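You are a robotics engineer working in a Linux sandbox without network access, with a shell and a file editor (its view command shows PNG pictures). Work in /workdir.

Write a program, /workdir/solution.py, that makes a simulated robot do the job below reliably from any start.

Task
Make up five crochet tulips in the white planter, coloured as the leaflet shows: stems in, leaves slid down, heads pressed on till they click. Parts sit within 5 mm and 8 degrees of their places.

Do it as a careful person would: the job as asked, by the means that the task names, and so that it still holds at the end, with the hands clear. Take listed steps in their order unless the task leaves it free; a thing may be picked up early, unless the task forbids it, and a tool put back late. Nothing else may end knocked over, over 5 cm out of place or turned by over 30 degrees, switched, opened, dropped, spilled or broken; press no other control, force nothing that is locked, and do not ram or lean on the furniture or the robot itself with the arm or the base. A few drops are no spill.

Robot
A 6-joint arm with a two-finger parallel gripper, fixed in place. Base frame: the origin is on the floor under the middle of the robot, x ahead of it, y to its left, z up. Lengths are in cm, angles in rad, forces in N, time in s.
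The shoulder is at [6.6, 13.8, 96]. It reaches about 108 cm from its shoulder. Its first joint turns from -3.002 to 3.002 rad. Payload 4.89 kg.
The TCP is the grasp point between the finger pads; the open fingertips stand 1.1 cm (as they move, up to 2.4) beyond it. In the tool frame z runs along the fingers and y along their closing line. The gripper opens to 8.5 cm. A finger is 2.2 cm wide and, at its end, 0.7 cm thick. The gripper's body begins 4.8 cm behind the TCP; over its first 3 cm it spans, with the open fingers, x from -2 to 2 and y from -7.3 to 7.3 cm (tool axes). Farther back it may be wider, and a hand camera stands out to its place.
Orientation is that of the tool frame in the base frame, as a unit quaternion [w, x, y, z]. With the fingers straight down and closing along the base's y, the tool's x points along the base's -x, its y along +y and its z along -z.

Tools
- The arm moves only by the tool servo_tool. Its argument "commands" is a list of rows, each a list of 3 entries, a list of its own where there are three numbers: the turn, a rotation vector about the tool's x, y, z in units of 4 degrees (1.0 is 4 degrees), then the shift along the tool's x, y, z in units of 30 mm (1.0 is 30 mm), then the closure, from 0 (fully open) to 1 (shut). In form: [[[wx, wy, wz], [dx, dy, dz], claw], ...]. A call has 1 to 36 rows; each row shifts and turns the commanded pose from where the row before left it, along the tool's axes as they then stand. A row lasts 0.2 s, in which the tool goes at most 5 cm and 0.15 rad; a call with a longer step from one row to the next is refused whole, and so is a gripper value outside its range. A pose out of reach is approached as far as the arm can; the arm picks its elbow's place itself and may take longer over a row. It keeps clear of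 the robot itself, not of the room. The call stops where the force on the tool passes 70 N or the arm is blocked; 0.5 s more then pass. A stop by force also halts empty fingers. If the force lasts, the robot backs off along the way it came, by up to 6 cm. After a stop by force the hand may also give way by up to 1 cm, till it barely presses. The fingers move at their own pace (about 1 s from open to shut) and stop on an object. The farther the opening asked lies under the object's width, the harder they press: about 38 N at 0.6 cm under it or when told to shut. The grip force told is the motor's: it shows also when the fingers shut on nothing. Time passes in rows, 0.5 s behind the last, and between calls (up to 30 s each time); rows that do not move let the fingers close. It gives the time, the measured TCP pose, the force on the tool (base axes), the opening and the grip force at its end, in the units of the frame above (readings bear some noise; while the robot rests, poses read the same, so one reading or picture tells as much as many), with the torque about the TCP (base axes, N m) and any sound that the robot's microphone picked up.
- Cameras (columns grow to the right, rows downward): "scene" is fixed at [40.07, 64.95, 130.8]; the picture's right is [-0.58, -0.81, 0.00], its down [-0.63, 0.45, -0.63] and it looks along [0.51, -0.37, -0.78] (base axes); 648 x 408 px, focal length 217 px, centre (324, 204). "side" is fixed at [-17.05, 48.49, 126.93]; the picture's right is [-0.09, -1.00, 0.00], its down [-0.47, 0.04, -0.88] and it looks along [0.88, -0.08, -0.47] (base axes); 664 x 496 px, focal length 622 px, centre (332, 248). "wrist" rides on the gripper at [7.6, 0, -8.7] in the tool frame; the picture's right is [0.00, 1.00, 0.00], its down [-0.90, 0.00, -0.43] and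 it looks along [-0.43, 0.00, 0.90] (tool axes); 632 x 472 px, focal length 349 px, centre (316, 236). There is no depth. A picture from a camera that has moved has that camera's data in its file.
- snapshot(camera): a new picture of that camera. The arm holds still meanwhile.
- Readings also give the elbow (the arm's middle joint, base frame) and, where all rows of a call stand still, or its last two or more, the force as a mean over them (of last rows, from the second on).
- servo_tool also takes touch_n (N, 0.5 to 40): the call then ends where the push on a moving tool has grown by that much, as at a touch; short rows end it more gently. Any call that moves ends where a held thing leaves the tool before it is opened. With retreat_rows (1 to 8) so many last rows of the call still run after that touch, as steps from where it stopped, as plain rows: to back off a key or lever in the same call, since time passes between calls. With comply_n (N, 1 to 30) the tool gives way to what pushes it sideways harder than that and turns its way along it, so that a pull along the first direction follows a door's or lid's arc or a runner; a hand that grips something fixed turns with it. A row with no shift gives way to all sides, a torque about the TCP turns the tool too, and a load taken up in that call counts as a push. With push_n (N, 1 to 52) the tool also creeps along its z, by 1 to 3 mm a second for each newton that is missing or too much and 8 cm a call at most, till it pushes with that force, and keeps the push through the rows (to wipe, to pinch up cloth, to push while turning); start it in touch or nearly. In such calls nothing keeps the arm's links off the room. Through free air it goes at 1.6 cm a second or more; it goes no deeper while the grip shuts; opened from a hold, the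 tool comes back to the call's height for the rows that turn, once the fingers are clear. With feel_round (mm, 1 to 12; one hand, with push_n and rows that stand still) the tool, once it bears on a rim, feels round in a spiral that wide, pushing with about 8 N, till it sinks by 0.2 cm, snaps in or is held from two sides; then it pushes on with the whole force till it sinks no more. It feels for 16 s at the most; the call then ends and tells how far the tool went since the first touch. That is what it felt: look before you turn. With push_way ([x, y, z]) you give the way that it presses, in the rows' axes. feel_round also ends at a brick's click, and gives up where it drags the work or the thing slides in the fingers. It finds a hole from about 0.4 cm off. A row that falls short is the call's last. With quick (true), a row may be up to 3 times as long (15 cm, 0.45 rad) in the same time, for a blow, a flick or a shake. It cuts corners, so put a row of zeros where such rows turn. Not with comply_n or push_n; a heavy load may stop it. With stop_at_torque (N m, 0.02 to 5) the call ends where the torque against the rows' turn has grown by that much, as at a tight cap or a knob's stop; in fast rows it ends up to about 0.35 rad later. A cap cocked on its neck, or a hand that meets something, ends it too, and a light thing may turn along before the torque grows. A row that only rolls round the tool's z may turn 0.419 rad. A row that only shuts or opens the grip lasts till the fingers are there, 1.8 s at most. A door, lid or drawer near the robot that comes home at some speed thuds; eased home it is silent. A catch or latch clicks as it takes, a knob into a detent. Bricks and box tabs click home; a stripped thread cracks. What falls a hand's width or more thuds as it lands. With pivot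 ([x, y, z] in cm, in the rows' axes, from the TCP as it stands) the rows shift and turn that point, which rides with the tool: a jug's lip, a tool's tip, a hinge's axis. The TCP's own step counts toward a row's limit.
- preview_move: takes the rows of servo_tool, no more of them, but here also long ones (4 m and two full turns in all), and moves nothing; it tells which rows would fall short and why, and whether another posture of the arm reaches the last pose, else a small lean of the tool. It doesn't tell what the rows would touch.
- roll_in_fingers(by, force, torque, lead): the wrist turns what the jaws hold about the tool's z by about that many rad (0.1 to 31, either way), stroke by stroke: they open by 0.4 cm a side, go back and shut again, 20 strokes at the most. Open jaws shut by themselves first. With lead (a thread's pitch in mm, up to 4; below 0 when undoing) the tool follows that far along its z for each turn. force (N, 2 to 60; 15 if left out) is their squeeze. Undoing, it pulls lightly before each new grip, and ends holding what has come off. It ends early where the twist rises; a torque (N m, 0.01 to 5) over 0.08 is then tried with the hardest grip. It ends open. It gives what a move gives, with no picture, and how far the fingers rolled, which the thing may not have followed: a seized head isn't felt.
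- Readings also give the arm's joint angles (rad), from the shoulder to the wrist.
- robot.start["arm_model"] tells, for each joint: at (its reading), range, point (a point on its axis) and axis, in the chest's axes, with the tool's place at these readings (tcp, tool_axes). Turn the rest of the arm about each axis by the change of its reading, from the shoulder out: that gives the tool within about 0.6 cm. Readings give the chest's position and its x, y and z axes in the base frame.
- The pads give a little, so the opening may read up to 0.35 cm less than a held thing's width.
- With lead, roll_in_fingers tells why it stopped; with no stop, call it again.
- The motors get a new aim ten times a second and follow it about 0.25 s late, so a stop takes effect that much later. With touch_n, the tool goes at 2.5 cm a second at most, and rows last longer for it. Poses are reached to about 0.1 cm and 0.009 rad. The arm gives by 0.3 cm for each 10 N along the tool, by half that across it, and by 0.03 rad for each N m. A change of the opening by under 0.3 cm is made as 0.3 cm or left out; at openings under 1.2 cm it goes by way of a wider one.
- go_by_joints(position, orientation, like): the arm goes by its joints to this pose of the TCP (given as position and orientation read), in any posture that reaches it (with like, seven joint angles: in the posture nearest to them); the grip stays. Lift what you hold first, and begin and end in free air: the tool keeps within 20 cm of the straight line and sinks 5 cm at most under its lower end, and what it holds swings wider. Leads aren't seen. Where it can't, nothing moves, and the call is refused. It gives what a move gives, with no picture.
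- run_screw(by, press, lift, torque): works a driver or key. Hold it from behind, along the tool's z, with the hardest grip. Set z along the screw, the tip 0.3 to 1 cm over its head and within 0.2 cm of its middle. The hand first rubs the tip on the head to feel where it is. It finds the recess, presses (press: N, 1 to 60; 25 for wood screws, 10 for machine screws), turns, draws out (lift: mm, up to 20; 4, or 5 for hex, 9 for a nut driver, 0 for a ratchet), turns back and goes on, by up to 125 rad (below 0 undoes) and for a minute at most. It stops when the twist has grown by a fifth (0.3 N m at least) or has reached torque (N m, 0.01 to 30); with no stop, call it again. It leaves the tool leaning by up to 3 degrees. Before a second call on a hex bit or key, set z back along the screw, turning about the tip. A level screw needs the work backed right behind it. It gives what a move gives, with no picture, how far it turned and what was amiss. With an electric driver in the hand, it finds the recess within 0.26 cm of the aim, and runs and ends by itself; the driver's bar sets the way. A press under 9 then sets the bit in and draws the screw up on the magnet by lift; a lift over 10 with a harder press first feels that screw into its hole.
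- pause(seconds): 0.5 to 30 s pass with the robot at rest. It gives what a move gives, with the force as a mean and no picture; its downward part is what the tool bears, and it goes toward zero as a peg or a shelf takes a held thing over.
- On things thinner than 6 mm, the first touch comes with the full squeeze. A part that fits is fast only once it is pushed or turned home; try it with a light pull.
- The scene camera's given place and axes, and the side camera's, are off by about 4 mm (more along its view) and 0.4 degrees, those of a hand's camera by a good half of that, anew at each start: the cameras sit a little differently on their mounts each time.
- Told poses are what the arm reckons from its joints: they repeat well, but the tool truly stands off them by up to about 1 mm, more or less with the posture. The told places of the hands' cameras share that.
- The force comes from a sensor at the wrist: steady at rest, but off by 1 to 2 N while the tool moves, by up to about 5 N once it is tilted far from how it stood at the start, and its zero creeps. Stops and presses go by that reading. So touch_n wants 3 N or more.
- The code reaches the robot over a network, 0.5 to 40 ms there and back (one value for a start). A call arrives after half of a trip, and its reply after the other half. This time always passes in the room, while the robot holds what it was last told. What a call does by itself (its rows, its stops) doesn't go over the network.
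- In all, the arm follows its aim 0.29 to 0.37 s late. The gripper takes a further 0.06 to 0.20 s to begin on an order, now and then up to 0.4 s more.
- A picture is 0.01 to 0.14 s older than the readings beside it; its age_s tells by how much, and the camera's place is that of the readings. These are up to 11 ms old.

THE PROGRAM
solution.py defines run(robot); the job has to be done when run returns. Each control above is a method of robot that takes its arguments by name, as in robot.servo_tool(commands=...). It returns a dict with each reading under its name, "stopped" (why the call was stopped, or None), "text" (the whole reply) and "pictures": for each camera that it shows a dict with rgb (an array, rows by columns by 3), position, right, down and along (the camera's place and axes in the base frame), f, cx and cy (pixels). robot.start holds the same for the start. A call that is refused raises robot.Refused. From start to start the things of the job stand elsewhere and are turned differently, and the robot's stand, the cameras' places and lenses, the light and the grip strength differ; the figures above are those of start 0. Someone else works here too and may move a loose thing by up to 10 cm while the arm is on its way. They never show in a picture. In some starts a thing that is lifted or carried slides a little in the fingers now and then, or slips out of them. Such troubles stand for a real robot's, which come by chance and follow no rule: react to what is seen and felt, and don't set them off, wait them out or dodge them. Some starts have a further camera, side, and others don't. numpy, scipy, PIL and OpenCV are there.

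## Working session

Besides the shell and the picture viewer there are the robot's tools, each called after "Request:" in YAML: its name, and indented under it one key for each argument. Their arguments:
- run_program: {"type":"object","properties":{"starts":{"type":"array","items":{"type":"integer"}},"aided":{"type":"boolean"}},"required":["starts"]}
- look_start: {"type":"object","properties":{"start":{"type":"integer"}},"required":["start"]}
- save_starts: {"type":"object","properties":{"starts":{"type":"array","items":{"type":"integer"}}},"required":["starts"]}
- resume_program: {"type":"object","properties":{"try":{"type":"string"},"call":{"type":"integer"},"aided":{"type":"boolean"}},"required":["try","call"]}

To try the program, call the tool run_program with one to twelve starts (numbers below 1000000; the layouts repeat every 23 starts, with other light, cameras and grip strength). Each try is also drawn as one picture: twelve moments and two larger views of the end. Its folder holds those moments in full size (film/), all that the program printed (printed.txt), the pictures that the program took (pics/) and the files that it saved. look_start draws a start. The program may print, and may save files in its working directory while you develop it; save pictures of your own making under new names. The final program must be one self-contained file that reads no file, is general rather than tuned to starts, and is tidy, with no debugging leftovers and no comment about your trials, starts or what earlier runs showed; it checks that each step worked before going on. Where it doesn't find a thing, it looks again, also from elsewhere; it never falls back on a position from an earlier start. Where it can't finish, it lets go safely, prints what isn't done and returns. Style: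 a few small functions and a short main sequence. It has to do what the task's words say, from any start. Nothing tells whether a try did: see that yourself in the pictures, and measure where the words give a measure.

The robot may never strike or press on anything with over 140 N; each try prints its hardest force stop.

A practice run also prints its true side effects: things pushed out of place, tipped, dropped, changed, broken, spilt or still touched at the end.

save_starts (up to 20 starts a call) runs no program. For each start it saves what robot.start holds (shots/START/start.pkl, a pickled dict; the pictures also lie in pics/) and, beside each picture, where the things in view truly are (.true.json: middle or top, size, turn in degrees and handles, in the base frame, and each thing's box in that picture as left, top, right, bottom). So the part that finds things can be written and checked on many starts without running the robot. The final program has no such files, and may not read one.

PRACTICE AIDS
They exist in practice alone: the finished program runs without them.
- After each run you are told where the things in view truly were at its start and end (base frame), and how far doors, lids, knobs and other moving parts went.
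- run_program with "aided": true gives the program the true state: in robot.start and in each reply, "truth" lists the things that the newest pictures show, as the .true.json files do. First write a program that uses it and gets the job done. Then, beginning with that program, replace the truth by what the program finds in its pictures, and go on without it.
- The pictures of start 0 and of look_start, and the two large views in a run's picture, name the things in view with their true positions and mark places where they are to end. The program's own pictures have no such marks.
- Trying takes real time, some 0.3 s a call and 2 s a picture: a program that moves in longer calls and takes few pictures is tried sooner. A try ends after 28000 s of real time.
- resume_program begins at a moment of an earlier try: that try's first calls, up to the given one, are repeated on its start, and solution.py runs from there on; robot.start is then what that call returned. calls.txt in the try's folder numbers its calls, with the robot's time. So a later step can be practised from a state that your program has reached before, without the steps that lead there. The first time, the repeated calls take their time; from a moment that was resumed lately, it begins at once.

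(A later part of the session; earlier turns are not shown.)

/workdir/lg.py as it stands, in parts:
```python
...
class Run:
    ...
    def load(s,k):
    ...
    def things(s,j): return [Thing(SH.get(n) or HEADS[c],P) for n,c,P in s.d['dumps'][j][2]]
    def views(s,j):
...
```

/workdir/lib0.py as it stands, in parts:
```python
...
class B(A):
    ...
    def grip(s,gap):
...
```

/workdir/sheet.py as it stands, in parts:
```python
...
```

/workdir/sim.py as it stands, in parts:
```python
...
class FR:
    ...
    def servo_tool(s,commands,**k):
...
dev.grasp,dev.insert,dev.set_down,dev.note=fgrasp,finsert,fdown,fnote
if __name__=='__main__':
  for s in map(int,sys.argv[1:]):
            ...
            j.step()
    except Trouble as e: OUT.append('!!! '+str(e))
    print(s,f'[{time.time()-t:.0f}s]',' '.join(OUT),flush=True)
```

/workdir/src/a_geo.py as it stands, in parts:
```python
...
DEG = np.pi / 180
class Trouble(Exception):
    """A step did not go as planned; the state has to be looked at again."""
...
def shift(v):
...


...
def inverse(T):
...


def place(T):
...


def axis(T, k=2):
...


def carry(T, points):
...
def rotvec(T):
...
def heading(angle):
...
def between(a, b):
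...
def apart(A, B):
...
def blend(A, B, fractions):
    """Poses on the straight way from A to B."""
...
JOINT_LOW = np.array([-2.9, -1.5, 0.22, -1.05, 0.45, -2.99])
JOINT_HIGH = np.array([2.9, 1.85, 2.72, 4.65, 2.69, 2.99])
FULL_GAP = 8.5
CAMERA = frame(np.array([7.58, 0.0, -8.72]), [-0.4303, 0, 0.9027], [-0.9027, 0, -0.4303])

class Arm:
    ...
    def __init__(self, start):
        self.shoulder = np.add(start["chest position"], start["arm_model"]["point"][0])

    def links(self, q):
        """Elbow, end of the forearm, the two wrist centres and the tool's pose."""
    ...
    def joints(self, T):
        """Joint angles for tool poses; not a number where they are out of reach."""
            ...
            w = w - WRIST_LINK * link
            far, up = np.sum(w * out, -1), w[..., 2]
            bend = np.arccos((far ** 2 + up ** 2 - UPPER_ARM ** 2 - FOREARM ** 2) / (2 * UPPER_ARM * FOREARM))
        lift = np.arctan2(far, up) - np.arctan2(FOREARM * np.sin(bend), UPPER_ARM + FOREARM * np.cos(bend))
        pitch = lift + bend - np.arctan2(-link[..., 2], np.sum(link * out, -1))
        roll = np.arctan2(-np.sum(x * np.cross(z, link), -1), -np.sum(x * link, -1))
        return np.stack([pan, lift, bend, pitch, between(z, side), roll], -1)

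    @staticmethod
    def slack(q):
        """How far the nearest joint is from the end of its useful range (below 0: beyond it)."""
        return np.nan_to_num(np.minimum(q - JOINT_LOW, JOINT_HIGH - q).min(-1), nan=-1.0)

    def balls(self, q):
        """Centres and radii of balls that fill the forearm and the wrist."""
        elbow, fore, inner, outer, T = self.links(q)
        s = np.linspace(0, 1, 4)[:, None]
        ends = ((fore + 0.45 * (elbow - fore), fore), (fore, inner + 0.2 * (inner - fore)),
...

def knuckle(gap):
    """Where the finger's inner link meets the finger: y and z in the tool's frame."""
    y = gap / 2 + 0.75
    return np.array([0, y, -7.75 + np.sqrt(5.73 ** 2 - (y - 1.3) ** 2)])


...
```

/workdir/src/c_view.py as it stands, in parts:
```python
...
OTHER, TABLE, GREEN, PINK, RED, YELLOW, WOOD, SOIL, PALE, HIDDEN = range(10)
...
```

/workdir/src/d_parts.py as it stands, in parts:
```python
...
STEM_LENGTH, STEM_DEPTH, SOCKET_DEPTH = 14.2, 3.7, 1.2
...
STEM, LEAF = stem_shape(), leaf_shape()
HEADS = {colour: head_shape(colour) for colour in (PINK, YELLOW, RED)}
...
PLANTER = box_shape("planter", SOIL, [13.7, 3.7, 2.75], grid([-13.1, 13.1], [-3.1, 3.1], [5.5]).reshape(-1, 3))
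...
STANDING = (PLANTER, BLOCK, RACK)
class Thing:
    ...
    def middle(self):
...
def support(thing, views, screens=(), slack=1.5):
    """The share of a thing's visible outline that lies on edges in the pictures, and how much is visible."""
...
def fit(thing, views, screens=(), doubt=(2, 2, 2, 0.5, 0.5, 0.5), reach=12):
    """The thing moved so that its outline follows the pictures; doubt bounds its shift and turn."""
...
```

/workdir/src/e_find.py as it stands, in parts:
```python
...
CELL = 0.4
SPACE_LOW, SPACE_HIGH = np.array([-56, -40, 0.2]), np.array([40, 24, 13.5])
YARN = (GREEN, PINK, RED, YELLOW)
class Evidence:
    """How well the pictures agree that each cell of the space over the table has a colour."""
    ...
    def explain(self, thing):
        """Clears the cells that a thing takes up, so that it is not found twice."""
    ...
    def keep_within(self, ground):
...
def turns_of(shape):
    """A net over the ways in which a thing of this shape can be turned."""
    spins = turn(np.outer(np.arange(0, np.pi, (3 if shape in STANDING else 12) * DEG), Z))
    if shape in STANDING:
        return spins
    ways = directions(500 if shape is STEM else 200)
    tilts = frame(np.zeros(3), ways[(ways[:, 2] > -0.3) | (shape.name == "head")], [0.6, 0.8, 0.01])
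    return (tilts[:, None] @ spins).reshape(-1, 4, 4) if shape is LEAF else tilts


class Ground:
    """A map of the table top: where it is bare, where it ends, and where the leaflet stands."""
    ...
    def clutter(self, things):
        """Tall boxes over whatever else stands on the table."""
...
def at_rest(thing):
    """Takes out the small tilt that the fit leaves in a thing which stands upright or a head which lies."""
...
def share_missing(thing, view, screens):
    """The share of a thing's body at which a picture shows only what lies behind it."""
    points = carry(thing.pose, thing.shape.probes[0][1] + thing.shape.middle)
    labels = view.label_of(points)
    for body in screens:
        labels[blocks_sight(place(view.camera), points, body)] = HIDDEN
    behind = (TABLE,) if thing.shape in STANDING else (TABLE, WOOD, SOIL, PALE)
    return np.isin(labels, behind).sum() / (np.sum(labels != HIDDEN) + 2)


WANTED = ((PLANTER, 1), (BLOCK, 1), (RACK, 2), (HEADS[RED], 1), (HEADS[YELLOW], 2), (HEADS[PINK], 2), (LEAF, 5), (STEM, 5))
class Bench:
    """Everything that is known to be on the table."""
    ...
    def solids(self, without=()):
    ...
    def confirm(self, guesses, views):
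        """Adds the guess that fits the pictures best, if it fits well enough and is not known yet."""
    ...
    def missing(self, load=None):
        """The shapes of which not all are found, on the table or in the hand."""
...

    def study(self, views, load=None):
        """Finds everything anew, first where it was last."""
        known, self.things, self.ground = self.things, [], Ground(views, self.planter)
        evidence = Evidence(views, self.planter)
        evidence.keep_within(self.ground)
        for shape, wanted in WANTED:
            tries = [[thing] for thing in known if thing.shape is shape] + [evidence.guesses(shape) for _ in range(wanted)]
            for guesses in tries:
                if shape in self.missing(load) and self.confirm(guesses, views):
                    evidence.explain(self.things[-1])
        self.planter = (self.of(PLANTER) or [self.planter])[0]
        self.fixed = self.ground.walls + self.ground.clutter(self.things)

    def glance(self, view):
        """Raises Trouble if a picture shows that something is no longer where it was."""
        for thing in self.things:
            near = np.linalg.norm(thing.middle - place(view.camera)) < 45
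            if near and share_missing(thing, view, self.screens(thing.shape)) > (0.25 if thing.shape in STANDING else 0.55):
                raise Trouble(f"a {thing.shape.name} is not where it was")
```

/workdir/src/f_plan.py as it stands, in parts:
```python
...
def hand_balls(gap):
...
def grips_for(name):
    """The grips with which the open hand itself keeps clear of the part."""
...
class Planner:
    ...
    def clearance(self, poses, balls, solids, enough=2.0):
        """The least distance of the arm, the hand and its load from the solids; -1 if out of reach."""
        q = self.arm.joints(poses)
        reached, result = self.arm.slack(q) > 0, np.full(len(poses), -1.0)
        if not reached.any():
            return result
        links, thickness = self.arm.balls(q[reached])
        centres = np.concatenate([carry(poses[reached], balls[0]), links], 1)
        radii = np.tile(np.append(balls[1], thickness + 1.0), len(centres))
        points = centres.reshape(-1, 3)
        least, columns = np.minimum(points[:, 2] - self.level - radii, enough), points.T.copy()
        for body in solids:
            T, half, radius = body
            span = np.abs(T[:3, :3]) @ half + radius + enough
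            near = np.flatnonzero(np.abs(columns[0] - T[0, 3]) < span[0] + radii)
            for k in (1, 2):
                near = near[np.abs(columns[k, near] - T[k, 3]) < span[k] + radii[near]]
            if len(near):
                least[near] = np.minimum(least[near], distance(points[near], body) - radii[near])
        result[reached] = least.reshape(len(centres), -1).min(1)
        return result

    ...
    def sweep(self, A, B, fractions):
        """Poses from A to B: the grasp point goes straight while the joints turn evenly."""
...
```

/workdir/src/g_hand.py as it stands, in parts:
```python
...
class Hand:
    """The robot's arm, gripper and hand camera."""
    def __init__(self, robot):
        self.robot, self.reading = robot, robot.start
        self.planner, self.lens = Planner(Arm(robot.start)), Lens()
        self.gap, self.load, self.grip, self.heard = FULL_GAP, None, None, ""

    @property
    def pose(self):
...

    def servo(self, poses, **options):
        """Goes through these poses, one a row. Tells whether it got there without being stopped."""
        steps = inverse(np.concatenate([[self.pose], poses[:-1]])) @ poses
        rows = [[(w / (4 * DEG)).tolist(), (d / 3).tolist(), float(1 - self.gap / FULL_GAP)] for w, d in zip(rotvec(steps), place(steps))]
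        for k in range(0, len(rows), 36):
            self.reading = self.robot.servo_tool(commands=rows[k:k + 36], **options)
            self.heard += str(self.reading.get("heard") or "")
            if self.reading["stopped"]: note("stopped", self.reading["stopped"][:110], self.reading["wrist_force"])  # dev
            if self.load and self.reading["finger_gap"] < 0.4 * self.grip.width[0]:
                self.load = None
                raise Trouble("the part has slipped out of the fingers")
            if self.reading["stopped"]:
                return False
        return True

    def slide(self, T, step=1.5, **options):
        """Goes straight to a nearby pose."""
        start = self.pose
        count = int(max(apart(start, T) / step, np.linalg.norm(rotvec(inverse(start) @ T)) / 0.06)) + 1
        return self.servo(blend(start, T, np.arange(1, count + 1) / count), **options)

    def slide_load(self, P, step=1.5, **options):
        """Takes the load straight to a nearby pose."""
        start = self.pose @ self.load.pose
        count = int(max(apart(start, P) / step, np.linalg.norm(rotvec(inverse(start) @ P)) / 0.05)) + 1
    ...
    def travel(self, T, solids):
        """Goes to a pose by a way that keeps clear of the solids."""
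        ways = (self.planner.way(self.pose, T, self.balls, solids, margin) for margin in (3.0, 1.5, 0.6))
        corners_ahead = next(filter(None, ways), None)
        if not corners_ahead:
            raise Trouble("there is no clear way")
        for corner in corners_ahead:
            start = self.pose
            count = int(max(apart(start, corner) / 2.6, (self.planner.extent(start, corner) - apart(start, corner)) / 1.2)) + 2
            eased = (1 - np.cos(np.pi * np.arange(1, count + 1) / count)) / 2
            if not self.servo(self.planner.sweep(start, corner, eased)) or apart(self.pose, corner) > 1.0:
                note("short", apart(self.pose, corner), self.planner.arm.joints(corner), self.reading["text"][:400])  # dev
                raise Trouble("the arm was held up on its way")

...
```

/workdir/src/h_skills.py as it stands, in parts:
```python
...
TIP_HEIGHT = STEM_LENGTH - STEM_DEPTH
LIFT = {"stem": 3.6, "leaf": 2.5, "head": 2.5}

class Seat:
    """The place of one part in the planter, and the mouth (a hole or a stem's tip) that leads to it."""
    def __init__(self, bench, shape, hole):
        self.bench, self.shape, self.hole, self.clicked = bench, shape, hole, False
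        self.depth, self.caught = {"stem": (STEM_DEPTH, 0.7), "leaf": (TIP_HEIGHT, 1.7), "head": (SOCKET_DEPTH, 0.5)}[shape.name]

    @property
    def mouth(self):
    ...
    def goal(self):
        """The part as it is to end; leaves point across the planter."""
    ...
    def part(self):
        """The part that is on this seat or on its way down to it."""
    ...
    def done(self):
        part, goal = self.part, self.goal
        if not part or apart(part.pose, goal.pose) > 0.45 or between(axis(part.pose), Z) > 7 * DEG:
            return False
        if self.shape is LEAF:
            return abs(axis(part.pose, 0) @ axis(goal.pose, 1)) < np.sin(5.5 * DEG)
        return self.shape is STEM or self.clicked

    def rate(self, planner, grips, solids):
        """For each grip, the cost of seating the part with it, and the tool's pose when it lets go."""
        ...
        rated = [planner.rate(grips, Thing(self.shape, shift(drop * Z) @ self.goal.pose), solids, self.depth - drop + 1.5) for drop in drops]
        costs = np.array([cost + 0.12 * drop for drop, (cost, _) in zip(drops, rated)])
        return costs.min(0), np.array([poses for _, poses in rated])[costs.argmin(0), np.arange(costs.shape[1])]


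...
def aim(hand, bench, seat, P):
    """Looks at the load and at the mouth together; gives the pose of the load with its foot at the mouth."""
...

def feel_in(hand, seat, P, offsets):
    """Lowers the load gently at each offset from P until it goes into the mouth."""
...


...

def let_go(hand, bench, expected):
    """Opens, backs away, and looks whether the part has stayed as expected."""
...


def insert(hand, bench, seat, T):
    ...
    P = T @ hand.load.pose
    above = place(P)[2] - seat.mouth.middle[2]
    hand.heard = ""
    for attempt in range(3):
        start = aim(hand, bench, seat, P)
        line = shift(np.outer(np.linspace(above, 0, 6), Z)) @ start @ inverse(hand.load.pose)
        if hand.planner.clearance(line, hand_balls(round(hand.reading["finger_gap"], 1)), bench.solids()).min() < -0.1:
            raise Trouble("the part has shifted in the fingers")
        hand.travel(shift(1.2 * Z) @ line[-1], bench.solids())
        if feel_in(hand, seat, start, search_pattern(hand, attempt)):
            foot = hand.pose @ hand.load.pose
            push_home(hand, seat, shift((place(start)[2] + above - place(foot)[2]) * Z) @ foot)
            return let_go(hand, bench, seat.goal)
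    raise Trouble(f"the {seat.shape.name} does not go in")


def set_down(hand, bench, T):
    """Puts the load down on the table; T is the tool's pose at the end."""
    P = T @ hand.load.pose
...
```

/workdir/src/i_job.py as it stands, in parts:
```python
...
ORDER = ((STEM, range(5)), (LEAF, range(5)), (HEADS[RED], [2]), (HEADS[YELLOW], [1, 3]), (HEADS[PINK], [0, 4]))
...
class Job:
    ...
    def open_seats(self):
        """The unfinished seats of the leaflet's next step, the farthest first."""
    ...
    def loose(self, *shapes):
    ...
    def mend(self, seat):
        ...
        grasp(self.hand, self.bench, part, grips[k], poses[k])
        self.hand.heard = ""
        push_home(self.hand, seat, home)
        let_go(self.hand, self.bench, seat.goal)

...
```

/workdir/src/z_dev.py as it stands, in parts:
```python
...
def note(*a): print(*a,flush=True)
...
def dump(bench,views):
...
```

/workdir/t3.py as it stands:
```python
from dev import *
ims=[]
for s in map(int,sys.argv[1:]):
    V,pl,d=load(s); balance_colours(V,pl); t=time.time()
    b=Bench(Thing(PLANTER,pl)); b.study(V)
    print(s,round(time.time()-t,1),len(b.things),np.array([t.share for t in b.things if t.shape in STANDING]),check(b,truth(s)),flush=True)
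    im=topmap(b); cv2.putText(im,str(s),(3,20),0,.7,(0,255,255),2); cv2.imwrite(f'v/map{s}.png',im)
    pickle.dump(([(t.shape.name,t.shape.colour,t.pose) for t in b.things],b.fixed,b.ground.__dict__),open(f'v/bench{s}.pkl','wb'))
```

View /workdir/v/a.png

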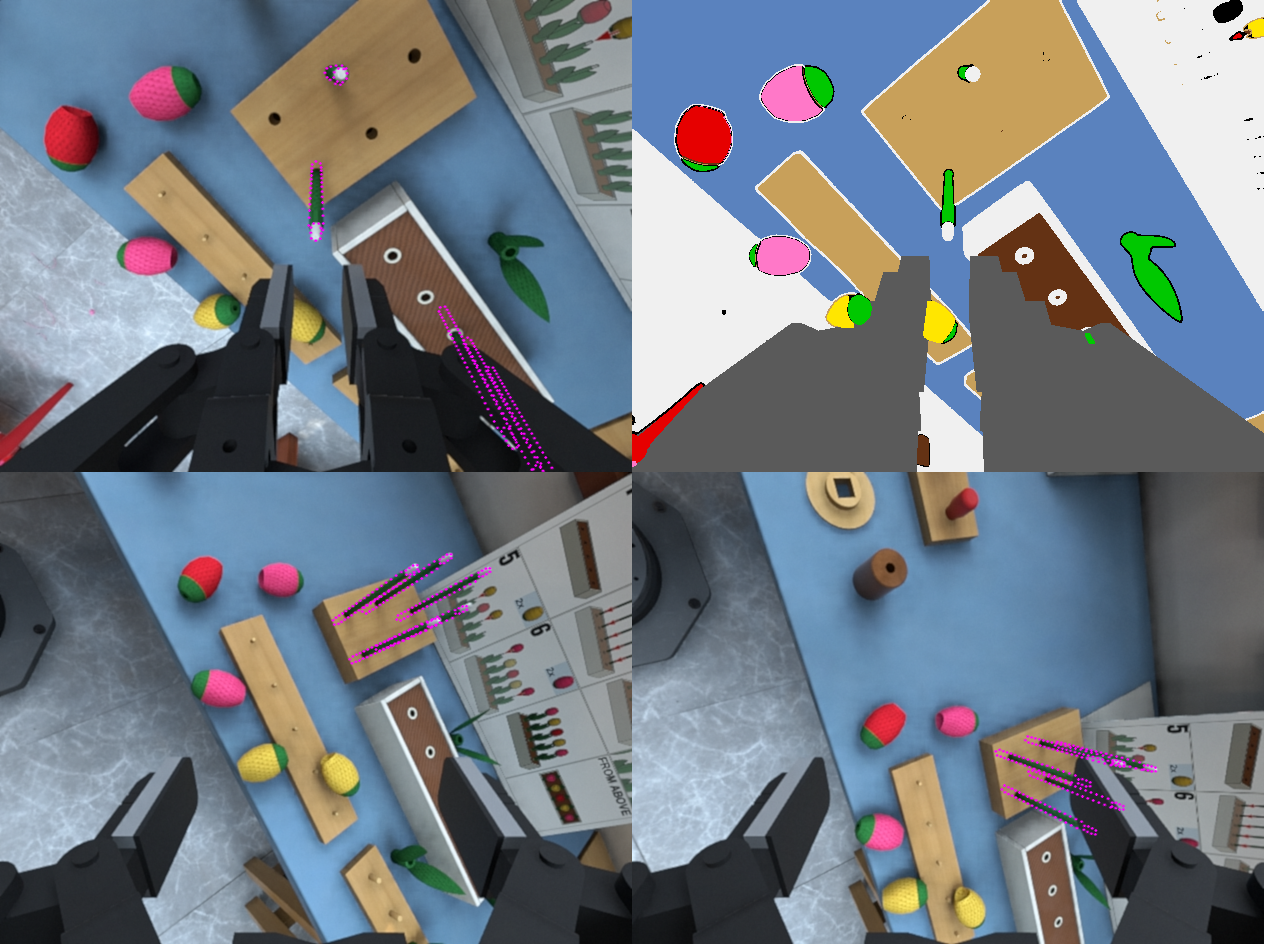

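```bash
cd /workdir && cat > ed.py <<'EOF'
def sub(name,*pairs):
    p=f'/workdir/src/{name}.py'; s=open(p).read()
    for a,b in zip(pairs[::2],pairs[1::2]):
        assert s.count(a)==1,(name,s.count(a),a)
        s=s.replace(a,b)
    open(p,'w').write(s)
def cut(name,start,end,new):
    p=f'/workdir/src/{name}.py'; s=open(p).read()
    assert s.count(start)==1,(name,s.count(start),start)
    i=s.index(start); j=s.index(end,i+1) if end else len(s)
    open(p,'w').write(s[:i]+new+s[j:])
EOF
python - <<'EOF'
from ed import *
sub('a_geo','FULL_GAP = 8.5\n','MAST = np.array([-13.7, -15.6])\nFULL_GAP = 8.5\n',
'''start["arm_model"]["point"][0])
''','''start["arm_model"]["point"][0])
        self.barred = []
''')
cut('a_geo','    @staticmethod\n    def slack','def knuckle','''    def slack(self, q):
        """How far the arm is from its joints' ends, its mast, itself and postures that failed (below 0: beyond)."""
        elbow, fore, _, _, T = self.links(q)
        forearm = elbow[..., None, :] + np.linspace(0, 1.05, 8)[:, None] * (fore - elbow)[..., None, :]
        around = forearm - self.shoulder
        mast = np.linalg.norm(around[..., :2] - MAST, axis=-1) - 9.7 - 0.35 * np.maximum(around[..., 2] - 42, 0)
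        hand = np.linalg.norm(carry(T, np.array([[0, 0, 0], [5, 0, -10]]))[..., None, :] - forearm[..., None, :, :], axis=-1) - 13
        limits = [q - JOINT_LOW, JOINT_HIGH - q, mast / 30, hand.min(-1) / 30]
        limits += [np.linalg.norm((q - bad)[..., :5], axis=-1, keepdims=True) - 0.25 for bad in self.barred]
        return np.nan_to_num(np.concatenate(limits, -1).min(-1), nan=-1.0)

    def balls(self, q):
        """Centres and radii of balls that fill the forearm and the wrist, with room to spare."""
        elbow, fore, inner, outer, T = self.links(q)
        s = np.linspace(0, 1, 4)[:, None]
        ends = ((fore + 0.45 * (elbow - fore), fore), (fore + 0.2 * (fore - inner), inner),
                (inner + 0.3 * (inner - outer), outer), (outer - 3 * axis(T), outer + 7 * axis(T)))
        centres = np.concatenate([a[..., None, :] + s * (b - a)[..., None, :] for a, b in ends], -2)
        return centres, np.repeat([7.0, 7.0, 6.8, 5.6], 4)


''')
sub('f_plan','np.append(balls[1], thickness + 1.0)','np.append(balls[1], thickness)')
sub('g_hand','''        self.gap, self.load, self.grip, self.heard = FULL_GAP, None, None, ""
''','''        self.gap, self.load, self.grip, self.heard = FULL_GAP, None, None, ""
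        self.commanded = self.pose
''')
cut('g_hand','    def servo(','    def slide(','''    def servo(self, poses, **options):
        """Goes through these poses, one a row. Tells whether it got there without touching anything."""
        for k in range(0, len(poses), 36):
            batch = poses[k:k + 36]
            steps = inverse(np.concatenate([[self.commanded], batch[:-1]])) @ batch
            rows = [[(w / (4 * DEG)).tolist(), (d / 3).tolist(), float(1 - self.gap / FULL_GAP)] for w, d in zip(rotvec(steps), place(steps))]
            self.reading = self.robot.servo_tool(commands=rows, **options)
            self.heard += str(self.reading.get("heard") or "")
            stopped, short = self.reading["stopped"], "out of reach" in self.reading["text"]
            if short or stopped and "as much as was asked" not in stopped: note("STOPPED", self.reading["text"].replace("\\n", " | "))  # dev
            drift = 1 if stopped or short else 0.25 * (apart(batch[-1], self.pose) < 0.2)
            self.commanded = blend(batch[-1], self.pose, [drift])[0]
            if self.load and self.reading["finger_gap"] < 0.4 * self.grip.width[0]:
                self.load = None
                raise Trouble("the part has slipped out of the fingers")
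            if "blocked" in (stopped or "") or short and apart(batch[-1], self.pose) > 0.3:
                self.planner.arm.barred += list(np.nan_to_num(self.planner.arm.joints(batch[-1:]), nan=9))
                raise Trouble("the arm was held up")
            if stopped:
                return False
        return True

''')
sub('g_hand','''            if not self.servo(self.planner.sweep(start, corner, eased)) or apart(self.pose, corner) > 1.0:
                note("short", apart(self.pose, corner), self.planner.arm.joints(corner), self.reading["text"][:400])  # dev
                raise Trouble("the arm was held up on its way")''','''            if not self.servo(self.planner.sweep(start, corner, eased)):
                raise Trouble("the hand met something on its way")''')

sub('e_find','np.array([40, 24, 13.5])','np.array([40, 24, 21])',
'np.arange(0, np.pi, (3 if','np.arange(-np.pi / 2, np.pi / 2, (3 if',
'''    behind = (TABLE,) if thing.shape in STANDING else (TABLE, WOOD, SOIL, PALE)
''','''    behind = (TABLE,) if thing.shape in STANDING else (TABLE, WOOD, SOIL) + (PALE,) * (thing.shape is not STEM)
''')
cut('e_find','    def study(','    def glance(','''    def planted(self):
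        """The parts that stand in the planter's row."""
        local = [(thing, inverse(self.planter.pose) @ thing.pose) for thing in self.things if thing.shape not in STANDING]
        return [thing for thing, T in local if abs(T[0, 3]) < 12 and abs(T[1, 3]) < 1.2 and T[2, 2] > 0.9]

    def follow_row(self, row, motion, views):
        """Keeps the planted parts, which hide each other and go with the planter, unless the pictures deny them."""
        for thing in row:
            thing.pose = motion @ thing.pose
        for thing in row:
            screens = self.screens() + [body for other in row if other is not thing for body in other.solids]
            seen = fit(thing, views, screens, (0.3, 0.3, 0.02 if thing.shape is STEM else 0.3, 0.03, 0.03, 0.2), 6)
            thing.share = support(seen, views, screens)[0]  # dev
            note("  row", thing.shape.name, place(inverse(self.planter.pose) @ seen.pose), rotvec(seen.pose @ inverse(thing.pose)) / DEG, round(thing.share, 2), round(np.mean([share_missing(seen, view, screens) for view in views]), 2))  # dev
            if np.mean([share_missing(seen, view, screens) for view in views]) < 0.15:
                thing.pose = at_rest(seen).pose
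                self.things.append(thing)

    def study(self, views, load=None):
        """Finds everything anew, first where it was last."""
        row, before = self.planted(), self.planter.pose
        known, self.things = [thing for thing in self.things if thing not in row], []
        self.ground, evidence = Ground(views, self.planter), Evidence(views, self.planter)
        evidence.keep_within(self.ground)
        for shape, wanted in WANTED:
            tries = [[thing] for thing in known if thing.shape is shape] + [evidence.guesses(shape) for _ in range(wanted)]
            for guesses in tries:
                if shape in self.missing(load) and self.confirm(guesses, views):
                    evidence.explain(self.things[-1])
            if shape is PLANTER:
                self.things = self.things or [self.planter]
                self.planter = self.things[0]
                self.follow_row(row, self.planter.pose @ inverse(before), views)
                for thing in self.things[1:]:
                    evidence.explain(thing)
        self.fixed = self.ground.walls + self.ground.clutter(self.things)

''')

sub('h_skills','''        self.bench, self.shape, self.hole, self.clicked = bench, shape, hole, False
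        self.depth, self.caught = {"stem": (STEM_DEPTH, 0.7), "leaf": (TIP_HEIGHT, 1.7), "head": (SOCKET_DEPTH, 0.5)}[shape.name]
''','''        self.bench, self.shape, self.hole, self.clicked, self.mended = bench, shape, hole, False, 0
        self.depth, self.caught, self.play = FITS[shape.name]
''','LIFT = {"stem"','FITS = {"stem": (STEM_DEPTH, 1.2, 0.12), "leaf": (TIP_HEIGHT, 2.0, 0.06), "head": (SOCKET_DEPTH, 0.5, 0.12)}\nLIFT = {"stem"',
'cost + 0.12 * drop','cost + 0.22 * drop')
cut('h_skills','        part, goal = self.part, self.goal','    def rate(','''        part, goal, allowed = self.part, self.goal, min(0.65 + 0.15 * self.mended, 1.0)
        if not part or between(axis(part.pose), Z) > 7 * DEG:
            return False
        off = part.middle - goal.middle
        if np.hypot(off[0], off[1]) > 0.5 * allowed or abs(off[2]) > 0.45:
            return False
        if self.shape is LEAF:
            return abs(axis(part.pose, 0) @ axis(goal.pose, 1)) < np.sin(7 * DEG * allowed)
        return self.shape is STEM or self.clicked

''')
cut('h_skills','def feel_in(','def let_go(','''def feel_in(hand, seat, P, spacing):
    """Lowers the load gently at the points of a spiral about P until it goes into the mouth."""
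    height = 1.0
    for k in range(18):
        offset = spacing * np.sqrt(k) * heading(2.4 * k)
        hand.slide_load(shift(offset + height * Z) @ P)
        hand.slide_load(shift(offset - (seat.caught + 0.25) * Z) @ P, 0.12, touch_n=3.5)
        foot = hand.pose @ hand.load.pose
        note(" peck", offset[:2], place(foot) - place(P), hand.reading["wrist_force"], hand.heard)  # dev
        height = place(foot)[2] - place(P)[2] + 0.4
        if height < 0.4 - seat.caught:
            return True
        hand.slide_load(shift(0.4 * Z) @ foot)
    hand.slide_load(shift(1.2 * Z) @ P, 0.5)
    return False


def push_home(hand, seat, P):
    """Takes a load that is in its mouth down to P; a head is pressed harder and harder till it clicks."""
    if seat.shape.name != "head":
        hand.slide_load(shift(0.6 * Z) @ P, 0.5, touch_n=7)
        hand.slide_load(shift(-0.3 * Z) @ P, 0.15, touch_n=5)
        note(" home", place(hand.pose @ hand.load.pose) - place(P), hand.reading["wrist_force"], hand.heard)  # dev
        return
    for force in (6, 12, 20, 30, 40):
        if not seat.clicked:
            hand.slide_load(shift(-(0.3 + 0.035 * force) * Z) @ P, 0.12, touch_n=force)
            seat.clicked = "snap" in hand.heard or "click" in hand.heard
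            note(" press", force, place(hand.pose @ hand.load.pose) - place(P), hand.reading["wrist_force"], hand.heard)  # dev
    hand.slide_load(shift((place(hand.pose @ hand.load.pose) - place(P)) * Z) @ P, 0.1)


''')
cut('h_skills','    above = place(P)[2]','def set_down','''    above = place(P)[2] - seat.mouth.middle[2]
    for attempt in range(3):
        start = aim(hand, bench, seat, P)
        line = shift(np.outer(np.linspace(above, 0, 6), Z)) @ start @ inverse(hand.load.pose)
        if hand.planner.clearance(line, hand_balls(round(hand.reading["finger_gap"], 1)), bench.solids()).min() < -0.1:
            raise Trouble("the part has shifted in the fingers")
        hand.travel(shift(1.2 * Z) @ line[-1], bench.solids())
        hand.heard, seat.clicked = "", False
        if feel_in(hand, seat, start, seat.play * (1 + 0.4 * attempt)):
            lean = (place(start) - place(P)) * (seat.shape is not STEM)
            found = place(hand.pose @ hand.load.pose) - place(start)
            push_home(hand, seat, shift((found - lean) * [1, 1, 0] + above * Z) @ start)
            return let_go(hand, bench, seat.goal)
    raise Trouble(f"the {seat.shape.name} does not go in")


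''')
sub('i_job','''        self.hand.heard = ""
''','''        self.hand.heard, seat.mended = "", seat.mended + 1
''')
EOF
export OMP_NUM_THREADS=1 OPENBLAS_NUM_THREADS=1; cat > t6.py <<'EOF'
from lg import *
import dev
for name,j in (('014_start3',1),('014_start2',2)):
    r=Run(name); th=[t for t in r.things(0)]; b=Bench(th[0]); 
    seats=[Seat(b,shape,h) for shape,hs in ORDER for h in hs]
    if name[-1]=='2': seats=seats[:13]
    b.things=[t for t in th if t.shape in STANDING or (name[-1]=='2' and t.shape is HEADS[PINK])]+[s.goal for s in seats]
    t=time.time(); b.study(r.views(j)); print(time.time()-t,len(b.things),place(b.planter.pose))
    for s in seats: s.clicked=True
    print([int(s.done) for s in seats])
EOF
python t6.py
```

```text
  row stem [-10.33  -0.1    1.6 ] [-0.28  0.57 -0.74] 0.59 0.0
  row stem [-5.17 -0.12  1.6 ] [0.23 0.23 1.84] 0.56 0.0
  row stem [-0.26  0.19  1.6 ] [ 1.45 -0.9  -4.49] 0.49 0.0
  row stem [5.11 0.11 1.6 ] [-0.98 -1.37 -3.44] 0.4 0.0
  row stem [10.39  0.07  1.6 ] [ 0.1  -0.   -3.58] 0.41 0.0
  row leaf [-10.36  -0.02   5.18] [-0.11 -0.15  2.74] 0.9 0.04
  row leaf [-5.19 -0.1   5.2 ] [-0.44 -0.08 -0.53] 0.88 0.0
  row leaf [0.06 0.04 5.16] [ 0.15 -0.17  0.84] 0.85 0.0
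  row leaf [ 5.09 -0.01  5.14] [-0.21 -0.04  0.42] 0.87 0.0
  row leaf [10.41  0.    5.21] [-0.18 -0.06 -4.23] 0.95 0.0
  row head [ 0.06 -0.04 14.78] [-0.65 -0.18 -1.26] 0.71 0.0
  row head [-5.21 -0.05 14.69] [ 0.62 -0.14 -2.21] 0.72 0.0
  row head [ 4.8  -0.13 14.71] [-1.54 -1.08  7.33] 0.75 0.0
  row head [-10.4    0.04  14.7 ] [ 0.92 -0.06 -2.62] 0.68 0.0
  row head [10.42  0.07 14.74] [ 0.   -1.27  1.32] 0.75 0.0
6.456767559051514 19 [ 58.86 -62.84  73.95]
[1, 1, 1, 1, 1, 1, 1, 1, 1, 1, 1, 1, 0, 1, 1]
  row stem [-10.28   0.01   1.61] [-0.34 -0.17 -8.14] 0.56 0.0
  row stem [-5.1   0.03  1.6 ] [-0.2  -0.16 -5.85] 0.5 0.0
  row stem [-0.   -0.03  1.6 ] [0.11 0.12 1.62] 0.46 0.0
  row stem [5.2  0.12 1.6 ] [-0.18 -0.56  6.58] 0.44 0.0
  row stem [10.46  0.11  1.61] [-0.3  -0.42  1.24] 0.47 0.0
  row leaf [-10.37  -0.04   5.19] [-0.05  0.12  2.23] 0.89 0.0
  row leaf [-5.19 -0.04  5.23] [-0.13 -0.04  1.34] 0.9 0.0
  row leaf [-0.02  0.11  5.2 ] [ 0.26 -0.42 -1.09] 0.83 0.0
  row leaf [5.23 0.05 5.23] [-0.12 -0.39 -1.57] 0.86 0.0
  row leaf [10.33  0.02  5.19] [-0.01  0.11  2.47] 0.92 0.0
  row head [-0.01  0.02 14.74] [-0.71 -0.    0.32] 0.78 0.0
  row head [-5.14  0.08 14.7 ] [-0.76 -1.49 -0.66] 0.74 0.0
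  row head [ 5.09  0.12 14.69] [ 1.   -0.91  4.47] 0.77 0.0
5.627294063568115 19 [ 49.52 -70.51  73.91]
[1, 1, 1, 1, 1, 1, 1, 1, 1, 1, 1, 1, 1]
```

```bash
cd /workdir && python - <<'EOF'
from ed import *
sub('h_skills','''        if np.hypot(off[0], off[1]) > 0.5 * allowed or abs(off[2]) > 0.45:
            return False
''','''        if abs(off[2]) > 0.45:
            return False
''','return self.shape is STEM or self.clicked','return self.shape is STEM or self.clicked and np.hypot(off[0], off[1]) < 0.5 * allowed')
EOF
export OMP_NUM_THREADS=1 OPENBLAS_NUM_THREADS=1; (python t3.py 0 1 2 3 4 5 6 7 8 9 10 > /tmp/a.txt 2>&1 & python t3.py 11 12 13 14 15 16 17 18 19 20 22 > /tmp/b.txt 2>&1; wait; cat /tmp/a.txt /tmp/b.txt | cut -c1-200);  (python sim.py 0 1 2 3 4 5 6 7 8 9 10 > /tmp/a.txt 2>&1 & python sim.py 11 12 13 14 15 16 17 18 19 20 22 > /tmp/b.txt 2>&1; wait; cat /tmp/a.txt /tmp/b.txt)
```

```text
0 8.5 19 [0.97 0.6  0.69 0.66] []
1 9.2 19 [0.97 0.65 0.58 0.55] []
2 9.1 19 [0.95 0.64 0.61 0.59] []
3 8.7 19 [0.96 0.63 0.65 0.62] []
4 6.9 19 [0.97 0.61 0.75 0.69] []
5 8.6 19 [0.97 0.53 0.82 0.7 ] ['leaf pair [0.14 0.06 0.26] tilt 0+0.0 s0.83']
6 8.3 19 [0.96 0.44 0.75 0.65] []
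7 7.1 19 [0.97 0.68 0.72 0.71] []
8 6.5 19 [0.98 0.65 0.71 0.57] []
9 9.0 19 [0.98 0.53 0.73 0.67] []
10 7.5 19 [0.96 0.62 0.61 0.56] []
11 8.5 19 [0.95 0.64 0.73 0.63] []
12 7.7 19 [0.97 0.68 0.75 0.68] ['leaf pair [-0.19 -0.16  0.05] tilt 0+0.0 s0.95']
13 8.6 19 [0.95 0.56 0.68 0.56] ['tulip stem [ 0.06 -0.01  0.03] tilt 0+0.0 s0.63', 'tulip stem [ 0.01  0.   -0.07] tilt 0+0.0 s0.64']
14 8.3 19 [0.96 0.52 0.8  0.78] []
15 10.4 19 [0.95 0.64 0.72 0.73] []
16 8.1 19 [0.96 0.7  0.65 0.57] []
17 9.9 19 [0.96 0.6  0.59 0.55] []
18 9.1 19 [0.96 0.55 0.73 0.58] []
19 9.1 19 [0.96 0.55 0.76 0.67] ['tulip stem [ 0.09  0.11 -0.24] tilt 0+0.0 s0.66']
20 6.9 19 [0.94 0.63 0.75 0.68] []
22 7.3 19 [0.95 0.58 0.68 0.64] []
0 [16s] s4(-0|0.2,0.2) s3(-0|0.2,0.2) s2(-0|0.2,0.2) s1(-0|0.2,0.2) s0(-0|0.2,0.2) l4(-20|0.3,0.9)^0 l3(-20|0.3,0.9)^0 l2(20|0.3,0.9)^0 l1(-20|0.3,0.9)^-0 l0(0|0.6,1.4)^2 h2(-60|0.4,0.4) h3(60|0.6,0.4) !!! no grip gets a head to its place
1 [7s] SHIFT-head(1.13) SHIFT-leaf(1.47) !!! there is no clear way
2 [13s] SHIFT-leaf(1.55) s4(15|0.2,0.2) s3(-0|0.2,0.3) s2(-0|0.2,0.2) s1(-0|0.2,0.2) s0(-0|0.2,0.2) l4(20|0.3,0.9)^0 l3(20|0.3,0.9)^0 l2(-20|0.3,0.9)^0 l1(-20|0.3,0.9)^0 l0(-20|0.5,0.9)^-0 h2(60|0.4,0.4) h3(45|0.5,0.6) h1(-75|0.7,0.5) h4(45|0.5,0.6) h0(-60|0.6,0.4)
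3 [15s] s4(15|0.2,0.2) s3(-0|0.2,0.2) s2(-0|0.2,0.2) s1(-0|0.2,0.2) s0(-0|0.2,0.2) l4(20|0.3,0.9)^0 l3(20|0.3,0.9)^0 l2(-20|0.3,0.9)^0 l1(20|0.3,0.9)^0 l0(-40|0.9,1.1)^0 h2(-75|0.7,0.5) h3(-60|0.4,0.7) SHIFT-head(1.47) h1(-60|0.4,0.4) h4(-60|0.5,0.8) SHIFT-head(2.2) h0(-60|0.4,0.4)
4 [20s] SHIFT-head(0.93) s4(-0|0.2,0.2) s3(-0|0.2,0.2) s2(-0|0.2,0.2) s1(-0|0.2,0.2) s0(-0|0.2,0.2) l4(-20|0.3,0.9)^-0 l3(-20|0.3,0.9)^0 l2(-20|0.3,0.9)^0 l1(20|0.3,0.9)^0 l0(-20|0.3,0.9)^-0 h2(-75|0.4,0.5) h3(-60|0.4,0.5) h1(60|0.4,0.5) !!! there is no clear way
5 [7s] s4(-30|0.3,0.3) s3(30|0.3,0.3) s2(15|0.2,0.2) s1(-0|0.2,0.2) s0(-0|0.2,0.2) l4(40|0.4,1.1)^0 l3(20|0.3,0.9)^-0 l2(20|0.3,0.9)^-0 l1(-20|0.6,1.2)^0 !!! no grip gets a leaf to its place
6 [9s] s4(-0|0.2,0.2) s3(-0|0.2,0.2) s2(-0|0.2,0.2) s1(-0|0.2,0.2) s0(-0|0.2,0.2) l4(20|0.3,0.9)^0 l3(20|0.3,0.9)^0 l2(0|0.3,1.4)^3 l1(-20|0.6,1.0)^0 !!! no grip gets a leaf to its place
7 [16s] SHIFT-head(1.62) SHIFT-head(0.88) s4(15|0.2,0.2) s3(-0|0.2,0.2) s2(-0|0.2,0.2) s1(-0|0.2,0.2) s0(-0|0.2,0.2) l4(20|0.3,0.9)^0 l3(-20|0.3,0.9)^0 l2(-20|0.3,0.9)^-0 l1(20|0.3,0.9)^0 l0(20|0.3,0.9)^0 h2(-60|0.5,0.4) h3(-60|0.4,0.6) h1(-75|0.3,0.5) h4(-60|0.5,0.8) SHIFT-head(1.7) h0(-75|0.3,0.5)
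8 [12s] s4(15|0.2,0.2) s3(-0|0.2,0.3) s2(-0|0.2,0.2) s1(-0|0.2,0.2) s0(-0|0.2,0.2) l4(20|0.3,0.9)^0 l3(20|0.3,0.9)^0 l2(20|0.3,0.9)^0 l1(-20|0.3,0.9)^0 l0(-20|0.3,0.9)^0 h2(-75|0.5,0.5) h3(-60|0.5,0.8) h1(-60|0.5,0.4) h4(-30|0.4,0.3) h0(-75|0.3,0.5)
9 [13s] s4(15|0.2,0.2) s3(15|0.2,0.2) s2(-0|0.2,0.2) s1(-0|0.2,0.2) s0(-0|0.2,0.2) l4(20|0.3,0.9)^0 l3(20|0.3,0.9)^0 l2(-20|0.3,0.9)^0 l1(20|0.3,0.9)^0 l0(40|0.4,1.2)^0 h2(-45|1.9,0.3) h3(-60|0.5,0.7) h1(60|1.2,0.4) !!! there is no clear way
10 [14s] s4(-0|0.2,0.2) s3(-0|0.2,0.2) s2(-0|0.2,0.2) s1(-0|0.2,0.2) s0(-0|0.2,0.2) l4(20|0.3,0.9)^0 l3(-20|0.3,0.9)^0 l2(20|0.3,0.9)^0 l1(20|0.5,0.9)^0 l0(20|1.7,0.9)^0 h2(60|0.5,0.4) h3(-60|0.6,0.5) SHIFT-head(1.76) h1(-60|0.4,0.4) h4(-60|0.7,0.7) h0(-75|0.7,0.5)
11 [15s] s4(-0|0.2,0.2) s3(-0|0.2,0.2) s2(-0|0.2,0.2) s1(-0|0.2,0.2) s0(-0|0.2,0.2) l4(-20|0.3,0.9)^-0 l3(-20|0.3,0.9)^0 l2(20|0.3,0.9)^0 l1(20|0.3,0.9)^0 l0(0|0.3,1.4)^2 h2(-75|0.5,0.5) SHIFT-head(2.72) h3(-75|0.4,0.7) !!! no grip gets a head to its place
12 [14s] SHIFT-leaf(0.91) s4(15|0.2,0.2) s3(15|0.2,0.2) s2(-0|0.2,0.2) s1(-0|0.2,0.2) s0(-0|0.2,0.2) l4(20|0.3,0.9)^0 l3(20|0.3,0.9)^0 l2(20|0.3,0.9)^0 l1(-20|0.3,0.9)^0 l0(-20|0.4,0.9)^0 h2(-60|0.4,0.4) h3(45|0.6,0.6) !!! there is no clear way
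13 [8s] s4(30|0.3,0.3) s3(15|0.2,0.2) s2(15|0.2,0.2) s1(-0|0.2,0.2) s0(-0|0.2,0.2) l4(20|0.3,0.9)^-0 l3(20|0.3,0.9)^0 l2(40|0.4,1.2)^0 l1(0|0.3,1.4)^2 !!! no grip gets a leaf to its place
14 [13s] s4(-0|0.2,0.2) s3(-0|0.2,0.2) s2(-0|0.2,0.2) s1(-0|0.2,0.2) s0(-0|0.2,0.2) l4(-20|0.3,0.9)^0 l3(-20|0.3,0.9)^0 l2(-20|0.3,0.9)^0 l1(20|0.3,0.9)^-0 l0(20|0.4,0.9)^0 h2(-75|0.6,0.5) h3(-60|0.4,0.5) h1(-75|0.3,0.5) h4(-45|0.6,0.3) SHIFT-head(1.79) h0(-75|0.3,0.5)
15 [9s] s4(15|0.2,0.2) s3(15|0.2,0.2) s2(-0|0.2,0.2) s1(-0|0.2,0.2) s0(-0|0.2,0.2) l4(20|0.3,0.9)^0 l3(20|0.4,0.9)^0 l2(-20|0.3,0.9)^-0 l1(40|0.4,1.2)^0 !!! no grip gets a leaf to its place
16 [11s] SHIFT-leaf(1.08) s4(-0|0.2,0.2) s3(-0|0.2,0.2) s2(-0|0.2,0.2) s1(-0|0.2,0.2) s0(-0|0.2,0.2) l4(20|0.3,0.9)^0 l3(-20|0.3,0.9)^0 l2(20|0.3,0.9)^0 l1(70|1.1,2.1)^7 !!! no grip gets a leaf to its place
17 [14s] s4(15|0.2,0.2) s3(-0|0.2,0.3) s2(-0|0.2,0.2) s1(-0|0.2,0.2) s0(-0|0.2,0.2) l4(20|0.3,0.9)^0 l3(20|0.3,0.9)^0 l2(-20|0.3,0.9)^0 l1(20|0.3,0.9)^0 l0(20|0.3,0.9)^0 SHIFT-head(1.94) h2(-60|0.4,0.4) h3(-15|0.2,0.2) h1(-75|0.8,0.5) h4(60|0.4,0.7) h0(-75|0.4,0.5)
18 [9s] s4(15|0.2,0.2) s3(15|0.2,0.2) s2(-0|0.2,0.2) s1(-0|0.2,0.2) s0(-0|0.2,0.2) l4(20|0.3,0.9)^0 l3(20|0.3,0.9)^0 l2(20|0.5,0.9) !!! there is no clear way
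19 [15s] s4(15|0.2,0.2) s3(-0|0.2,0.2) s2(-0|0.2,0.2) s1(-0|0.2,0.2) s0(-0|0.2,0.2) l4(20|0.3,0.9)^0 l3(20|0.3,0.9)^-0 l2(20|0.3,0.9)^0 l1(-20|0.3,0.9)^0 l0(-20|0.3,0.9)^-0 h2(-60|0.4,0.4) h3(-30|0.6,0.3) h1(-60|0.5,0.4) SHIFT-head(1.73) h4(-30|0.7,0.3) SHIFT-head(1.8) h0(-60|0.4,0.4)
20 [7s] s4(-15|0.2,0.3) s3(15|0.2,0.2) s2(-0|0.2,0.3) s1(-0|0.2,0.2) s0(-0|0.2,0.2) l4(20|0.3,0.9)^0 l3(20|0.3,0.9)^-0 l2(-20|0.3,1.0)^0 l1(-20|0.3,0.9)^0 !!! no grip gets a leaf to its place
22 [8s] s4(-15|0.2,0.3) s3(15|0.2,0.2) s2(15|0.2,0.2) s1(-0|0.2,0.2) s0(-0|0.2,0.2) l4(20|0.3,0.9)^0 l3(20|0.3,0.9)^0 l2(-20|0.3,0.9)^-0 l1(40|0.4,1.2)^0 !!! no grip gets a leaf to its place
```

```bash
cd /workdir && python - <<'EOF'
s=open('sim.py').read()
s=s.replace("    except Trouble as e: OUT.append('!!! '+str(e))","""    except Trouble as e:
        OUT.append('!!! '+str(e)); import traceback; OUT.append(str([f.name for f in traceback.extract_tb(e.__traceback__)][1:]))
        pickle.dump(([(t.shape.name,t.shape.colour,t.pose) for t in b.things],h.pose,h.gap,h.load and h.load.pose,getattr(h,'goal',None)),open(f'v/fail{s}.pkl','wb'))
        for p in j.loose(j.open_seats()[0].shape) if 'no grip' in str(e) else ():
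            G=grips_for(p.shape.name); L=inverse(b.planter.pose)@p.pose
            OUT.append(f"\\n    at {place(L)} up {axis(L)} x {axis(L,0)} reach {np.linalg.norm((p.middle-h.planner.arm.shoulder)[:2]):.0f} free {np.isfinite(h.planner.rate(G,p,[],2.5)[0]).sum()} fixed {np.isfinite(h.planner.rate(G,p,b.fixed,2.5)[0]).sum()} all {np.isfinite(h.planner.rate(G,p,b.solids([p]),2.5)[0]).sum()} of {len(G.rows)}")
        if 'way' in str(e): OUT.append(f"\\n    from {place(inverse(b.planter.pose)@h.pose)} {h.planner.arm.joints(h.pose)} to {place(inverse(b.planter.pose)@h.goal)} {h.planner.arm.joints(h.goal)} tight {h.planner.clearance(np.array([h.pose,h.goal]),h.balls,b.solids())}")""")
s=s.replace("if __name__","_tr=Hand.travel\ndef tr(self,T,solids): self.goal=T; _tr(self,T,solids)\nHand.travel=tr\nif __name__")
open('sim.py','w').write(s)
EOF
export OMP_NUM_THREADS=1 OPENBLAS_NUM_THREADS=1; (python sim.py 0 1 4 5 6 9 11 > /tmp/a.txt 2>&1 & python sim.py 12 13 15 16 18 20 22 > /tmp/b.txt 2>&1; wait; cat /tmp/a.txt /tmp/b.txt | sed 's/\] .*!!!/] !!!/;s/\[[0-9]*s\].*!!!/!!!/'); python - <<'EOF'
import cv2,numpy as np
ims=[cv2.resize(cv2.imread(f'/workdir/v/map{s}.png'),None,fx=1.3,fy=1.3) for s in (0,1,4,5,6,9,11,12,13,15,16,18,20,22,2,3)]
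cv2.imwrite('/workdir/v/a.png',np.vstack([np.hstack(ims[i:i+4]) for i in range(0,16,4)]))
EOF
```

```text
0 !!! no grip gets a head to its place ['step'] 
    at [-11.79  -4.38   2.36] up [ 0.76 -0.62 -0.21] x [-0.08  0.23 -0.97] reach 69 free 24 fixed 24 all 0 of 36
1 !!! there is no clear way ['step', 'make_room', 'shift_part', 'fdown', 'tr', 'travel'] 
    from [20.03 -0.94  9.64] [-1.05  1.27  0.68  2.73  1.53  2.56] to [-37.5   15.74   9.07] [-0.27  0.96  1.28  2.67  2.24 -2.75] tight [2. 2.]
4 !!! there is no clear way ['step', 'finsert', 'tr', 'travel'] 
    from [-27.78  -8.42   6.84] [0.88 0.85 1.27 1.7  2.13 1.75] to [-3.67 -1.01 24.1 ] [ 0.52  0.64  1.73  3.36  2.02 -2.86] tight [1.95 1.85]
5 !!! no grip gets a leaf to its place ['step'] 
    at [ 17.64 -13.91   0.02] up [-0. -0.  1.] x [0.99 0.12 0.  ] reach 106 free 0 fixed 0 all 0 of 44
6 !!! no grip gets a leaf to its place ['step'] 
    at [ 23.99 -15.59   0.99] up [-0.13 -0.99  0.06] x [-0.99  0.13 -0.  ] reach 90 free 0 fixed 0 all 0 of 44
9 !!! there is no clear way ['step', 'finsert', 'tr', 'travel'] 
    from [-19.7  -10.74   7.06] [-0.88  0.74  1.44  1.82  1.97  2.2 ] to [-4.72 -1.9  22.1 ] [-0.89  0.74  1.61  3.32  2.06 -2.83] tight [1.55 1.4 ]
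11 !!! no grip gets a head to its place ['step'] 
    at [-4.83 -6.14  1.87] up [-0.97  0.26 -0.  ] x [0.05 0.17 0.98] reach 64 free 26 fixed 26 all 0 of 36
12 !!! there is no clear way ['step', 'finsert', 'tr', 'travel'] 
    from [-33.    -2.28   5.38] [-0.71  0.72  1.61  1.9   2.25  2.15] to [ 7.49 -2.9  22.41] [-1.15  0.83  1.21  2.74  1.97 -2.71] tight [2. 2.]
13 !!! no grip gets a leaf to its place ['step'] 
    at [  2.89 -13.03   0.86] up [-0.03  0.95  0.31] x [ 0.11 -0.31  0.94] reach 84 free 0 fixed 0 all 0 of 44
15 !!! no grip gets a leaf to its place ['step'] 
    at [ 13.93 -14.79   0.93] up [-0.24 -0.97  0.07] x [-0.97  0.24 -0.  ] reach 85 free 0 fixed 0 all 0 of 44
16 !!! no grip gets a leaf to its place ['step'] 
    at [ 23.09 -12.25   0.91] up [0.95 0.06 0.31] x [ 0.3   0.12 -0.95] reach 90 free 0 fixed 0 all 0 of 44
18 !!! there is no clear way ['step', 'finsert', 'tr', 'travel'] 
    from [20.92 -4.56  9.72] [-1.2   1.2   0.64  2.23  1.25  0.18] to [-0.31 -0.63 24.51] [-1.    0.64  1.32  2.46  1.47  0.67] tight [-0.44  2.  ]
20 !!! no grip gets a leaf to its place ['step'] 
    at [20.89  0.37  0.07] up [-0. -0.  1.] x [0.76 0.66 0.  ] reach 104 free 0 fixed 0 all 0 of 44
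22 !!! no grip gets a leaf to its place ['step'] 
    at [ 16.39 -14.97   0.94] up [ 0.14 -0.99  0.07] x [-0.99 -0.14 -0.01] reach 90 free 0 fixed 0 all 0 of 44
```

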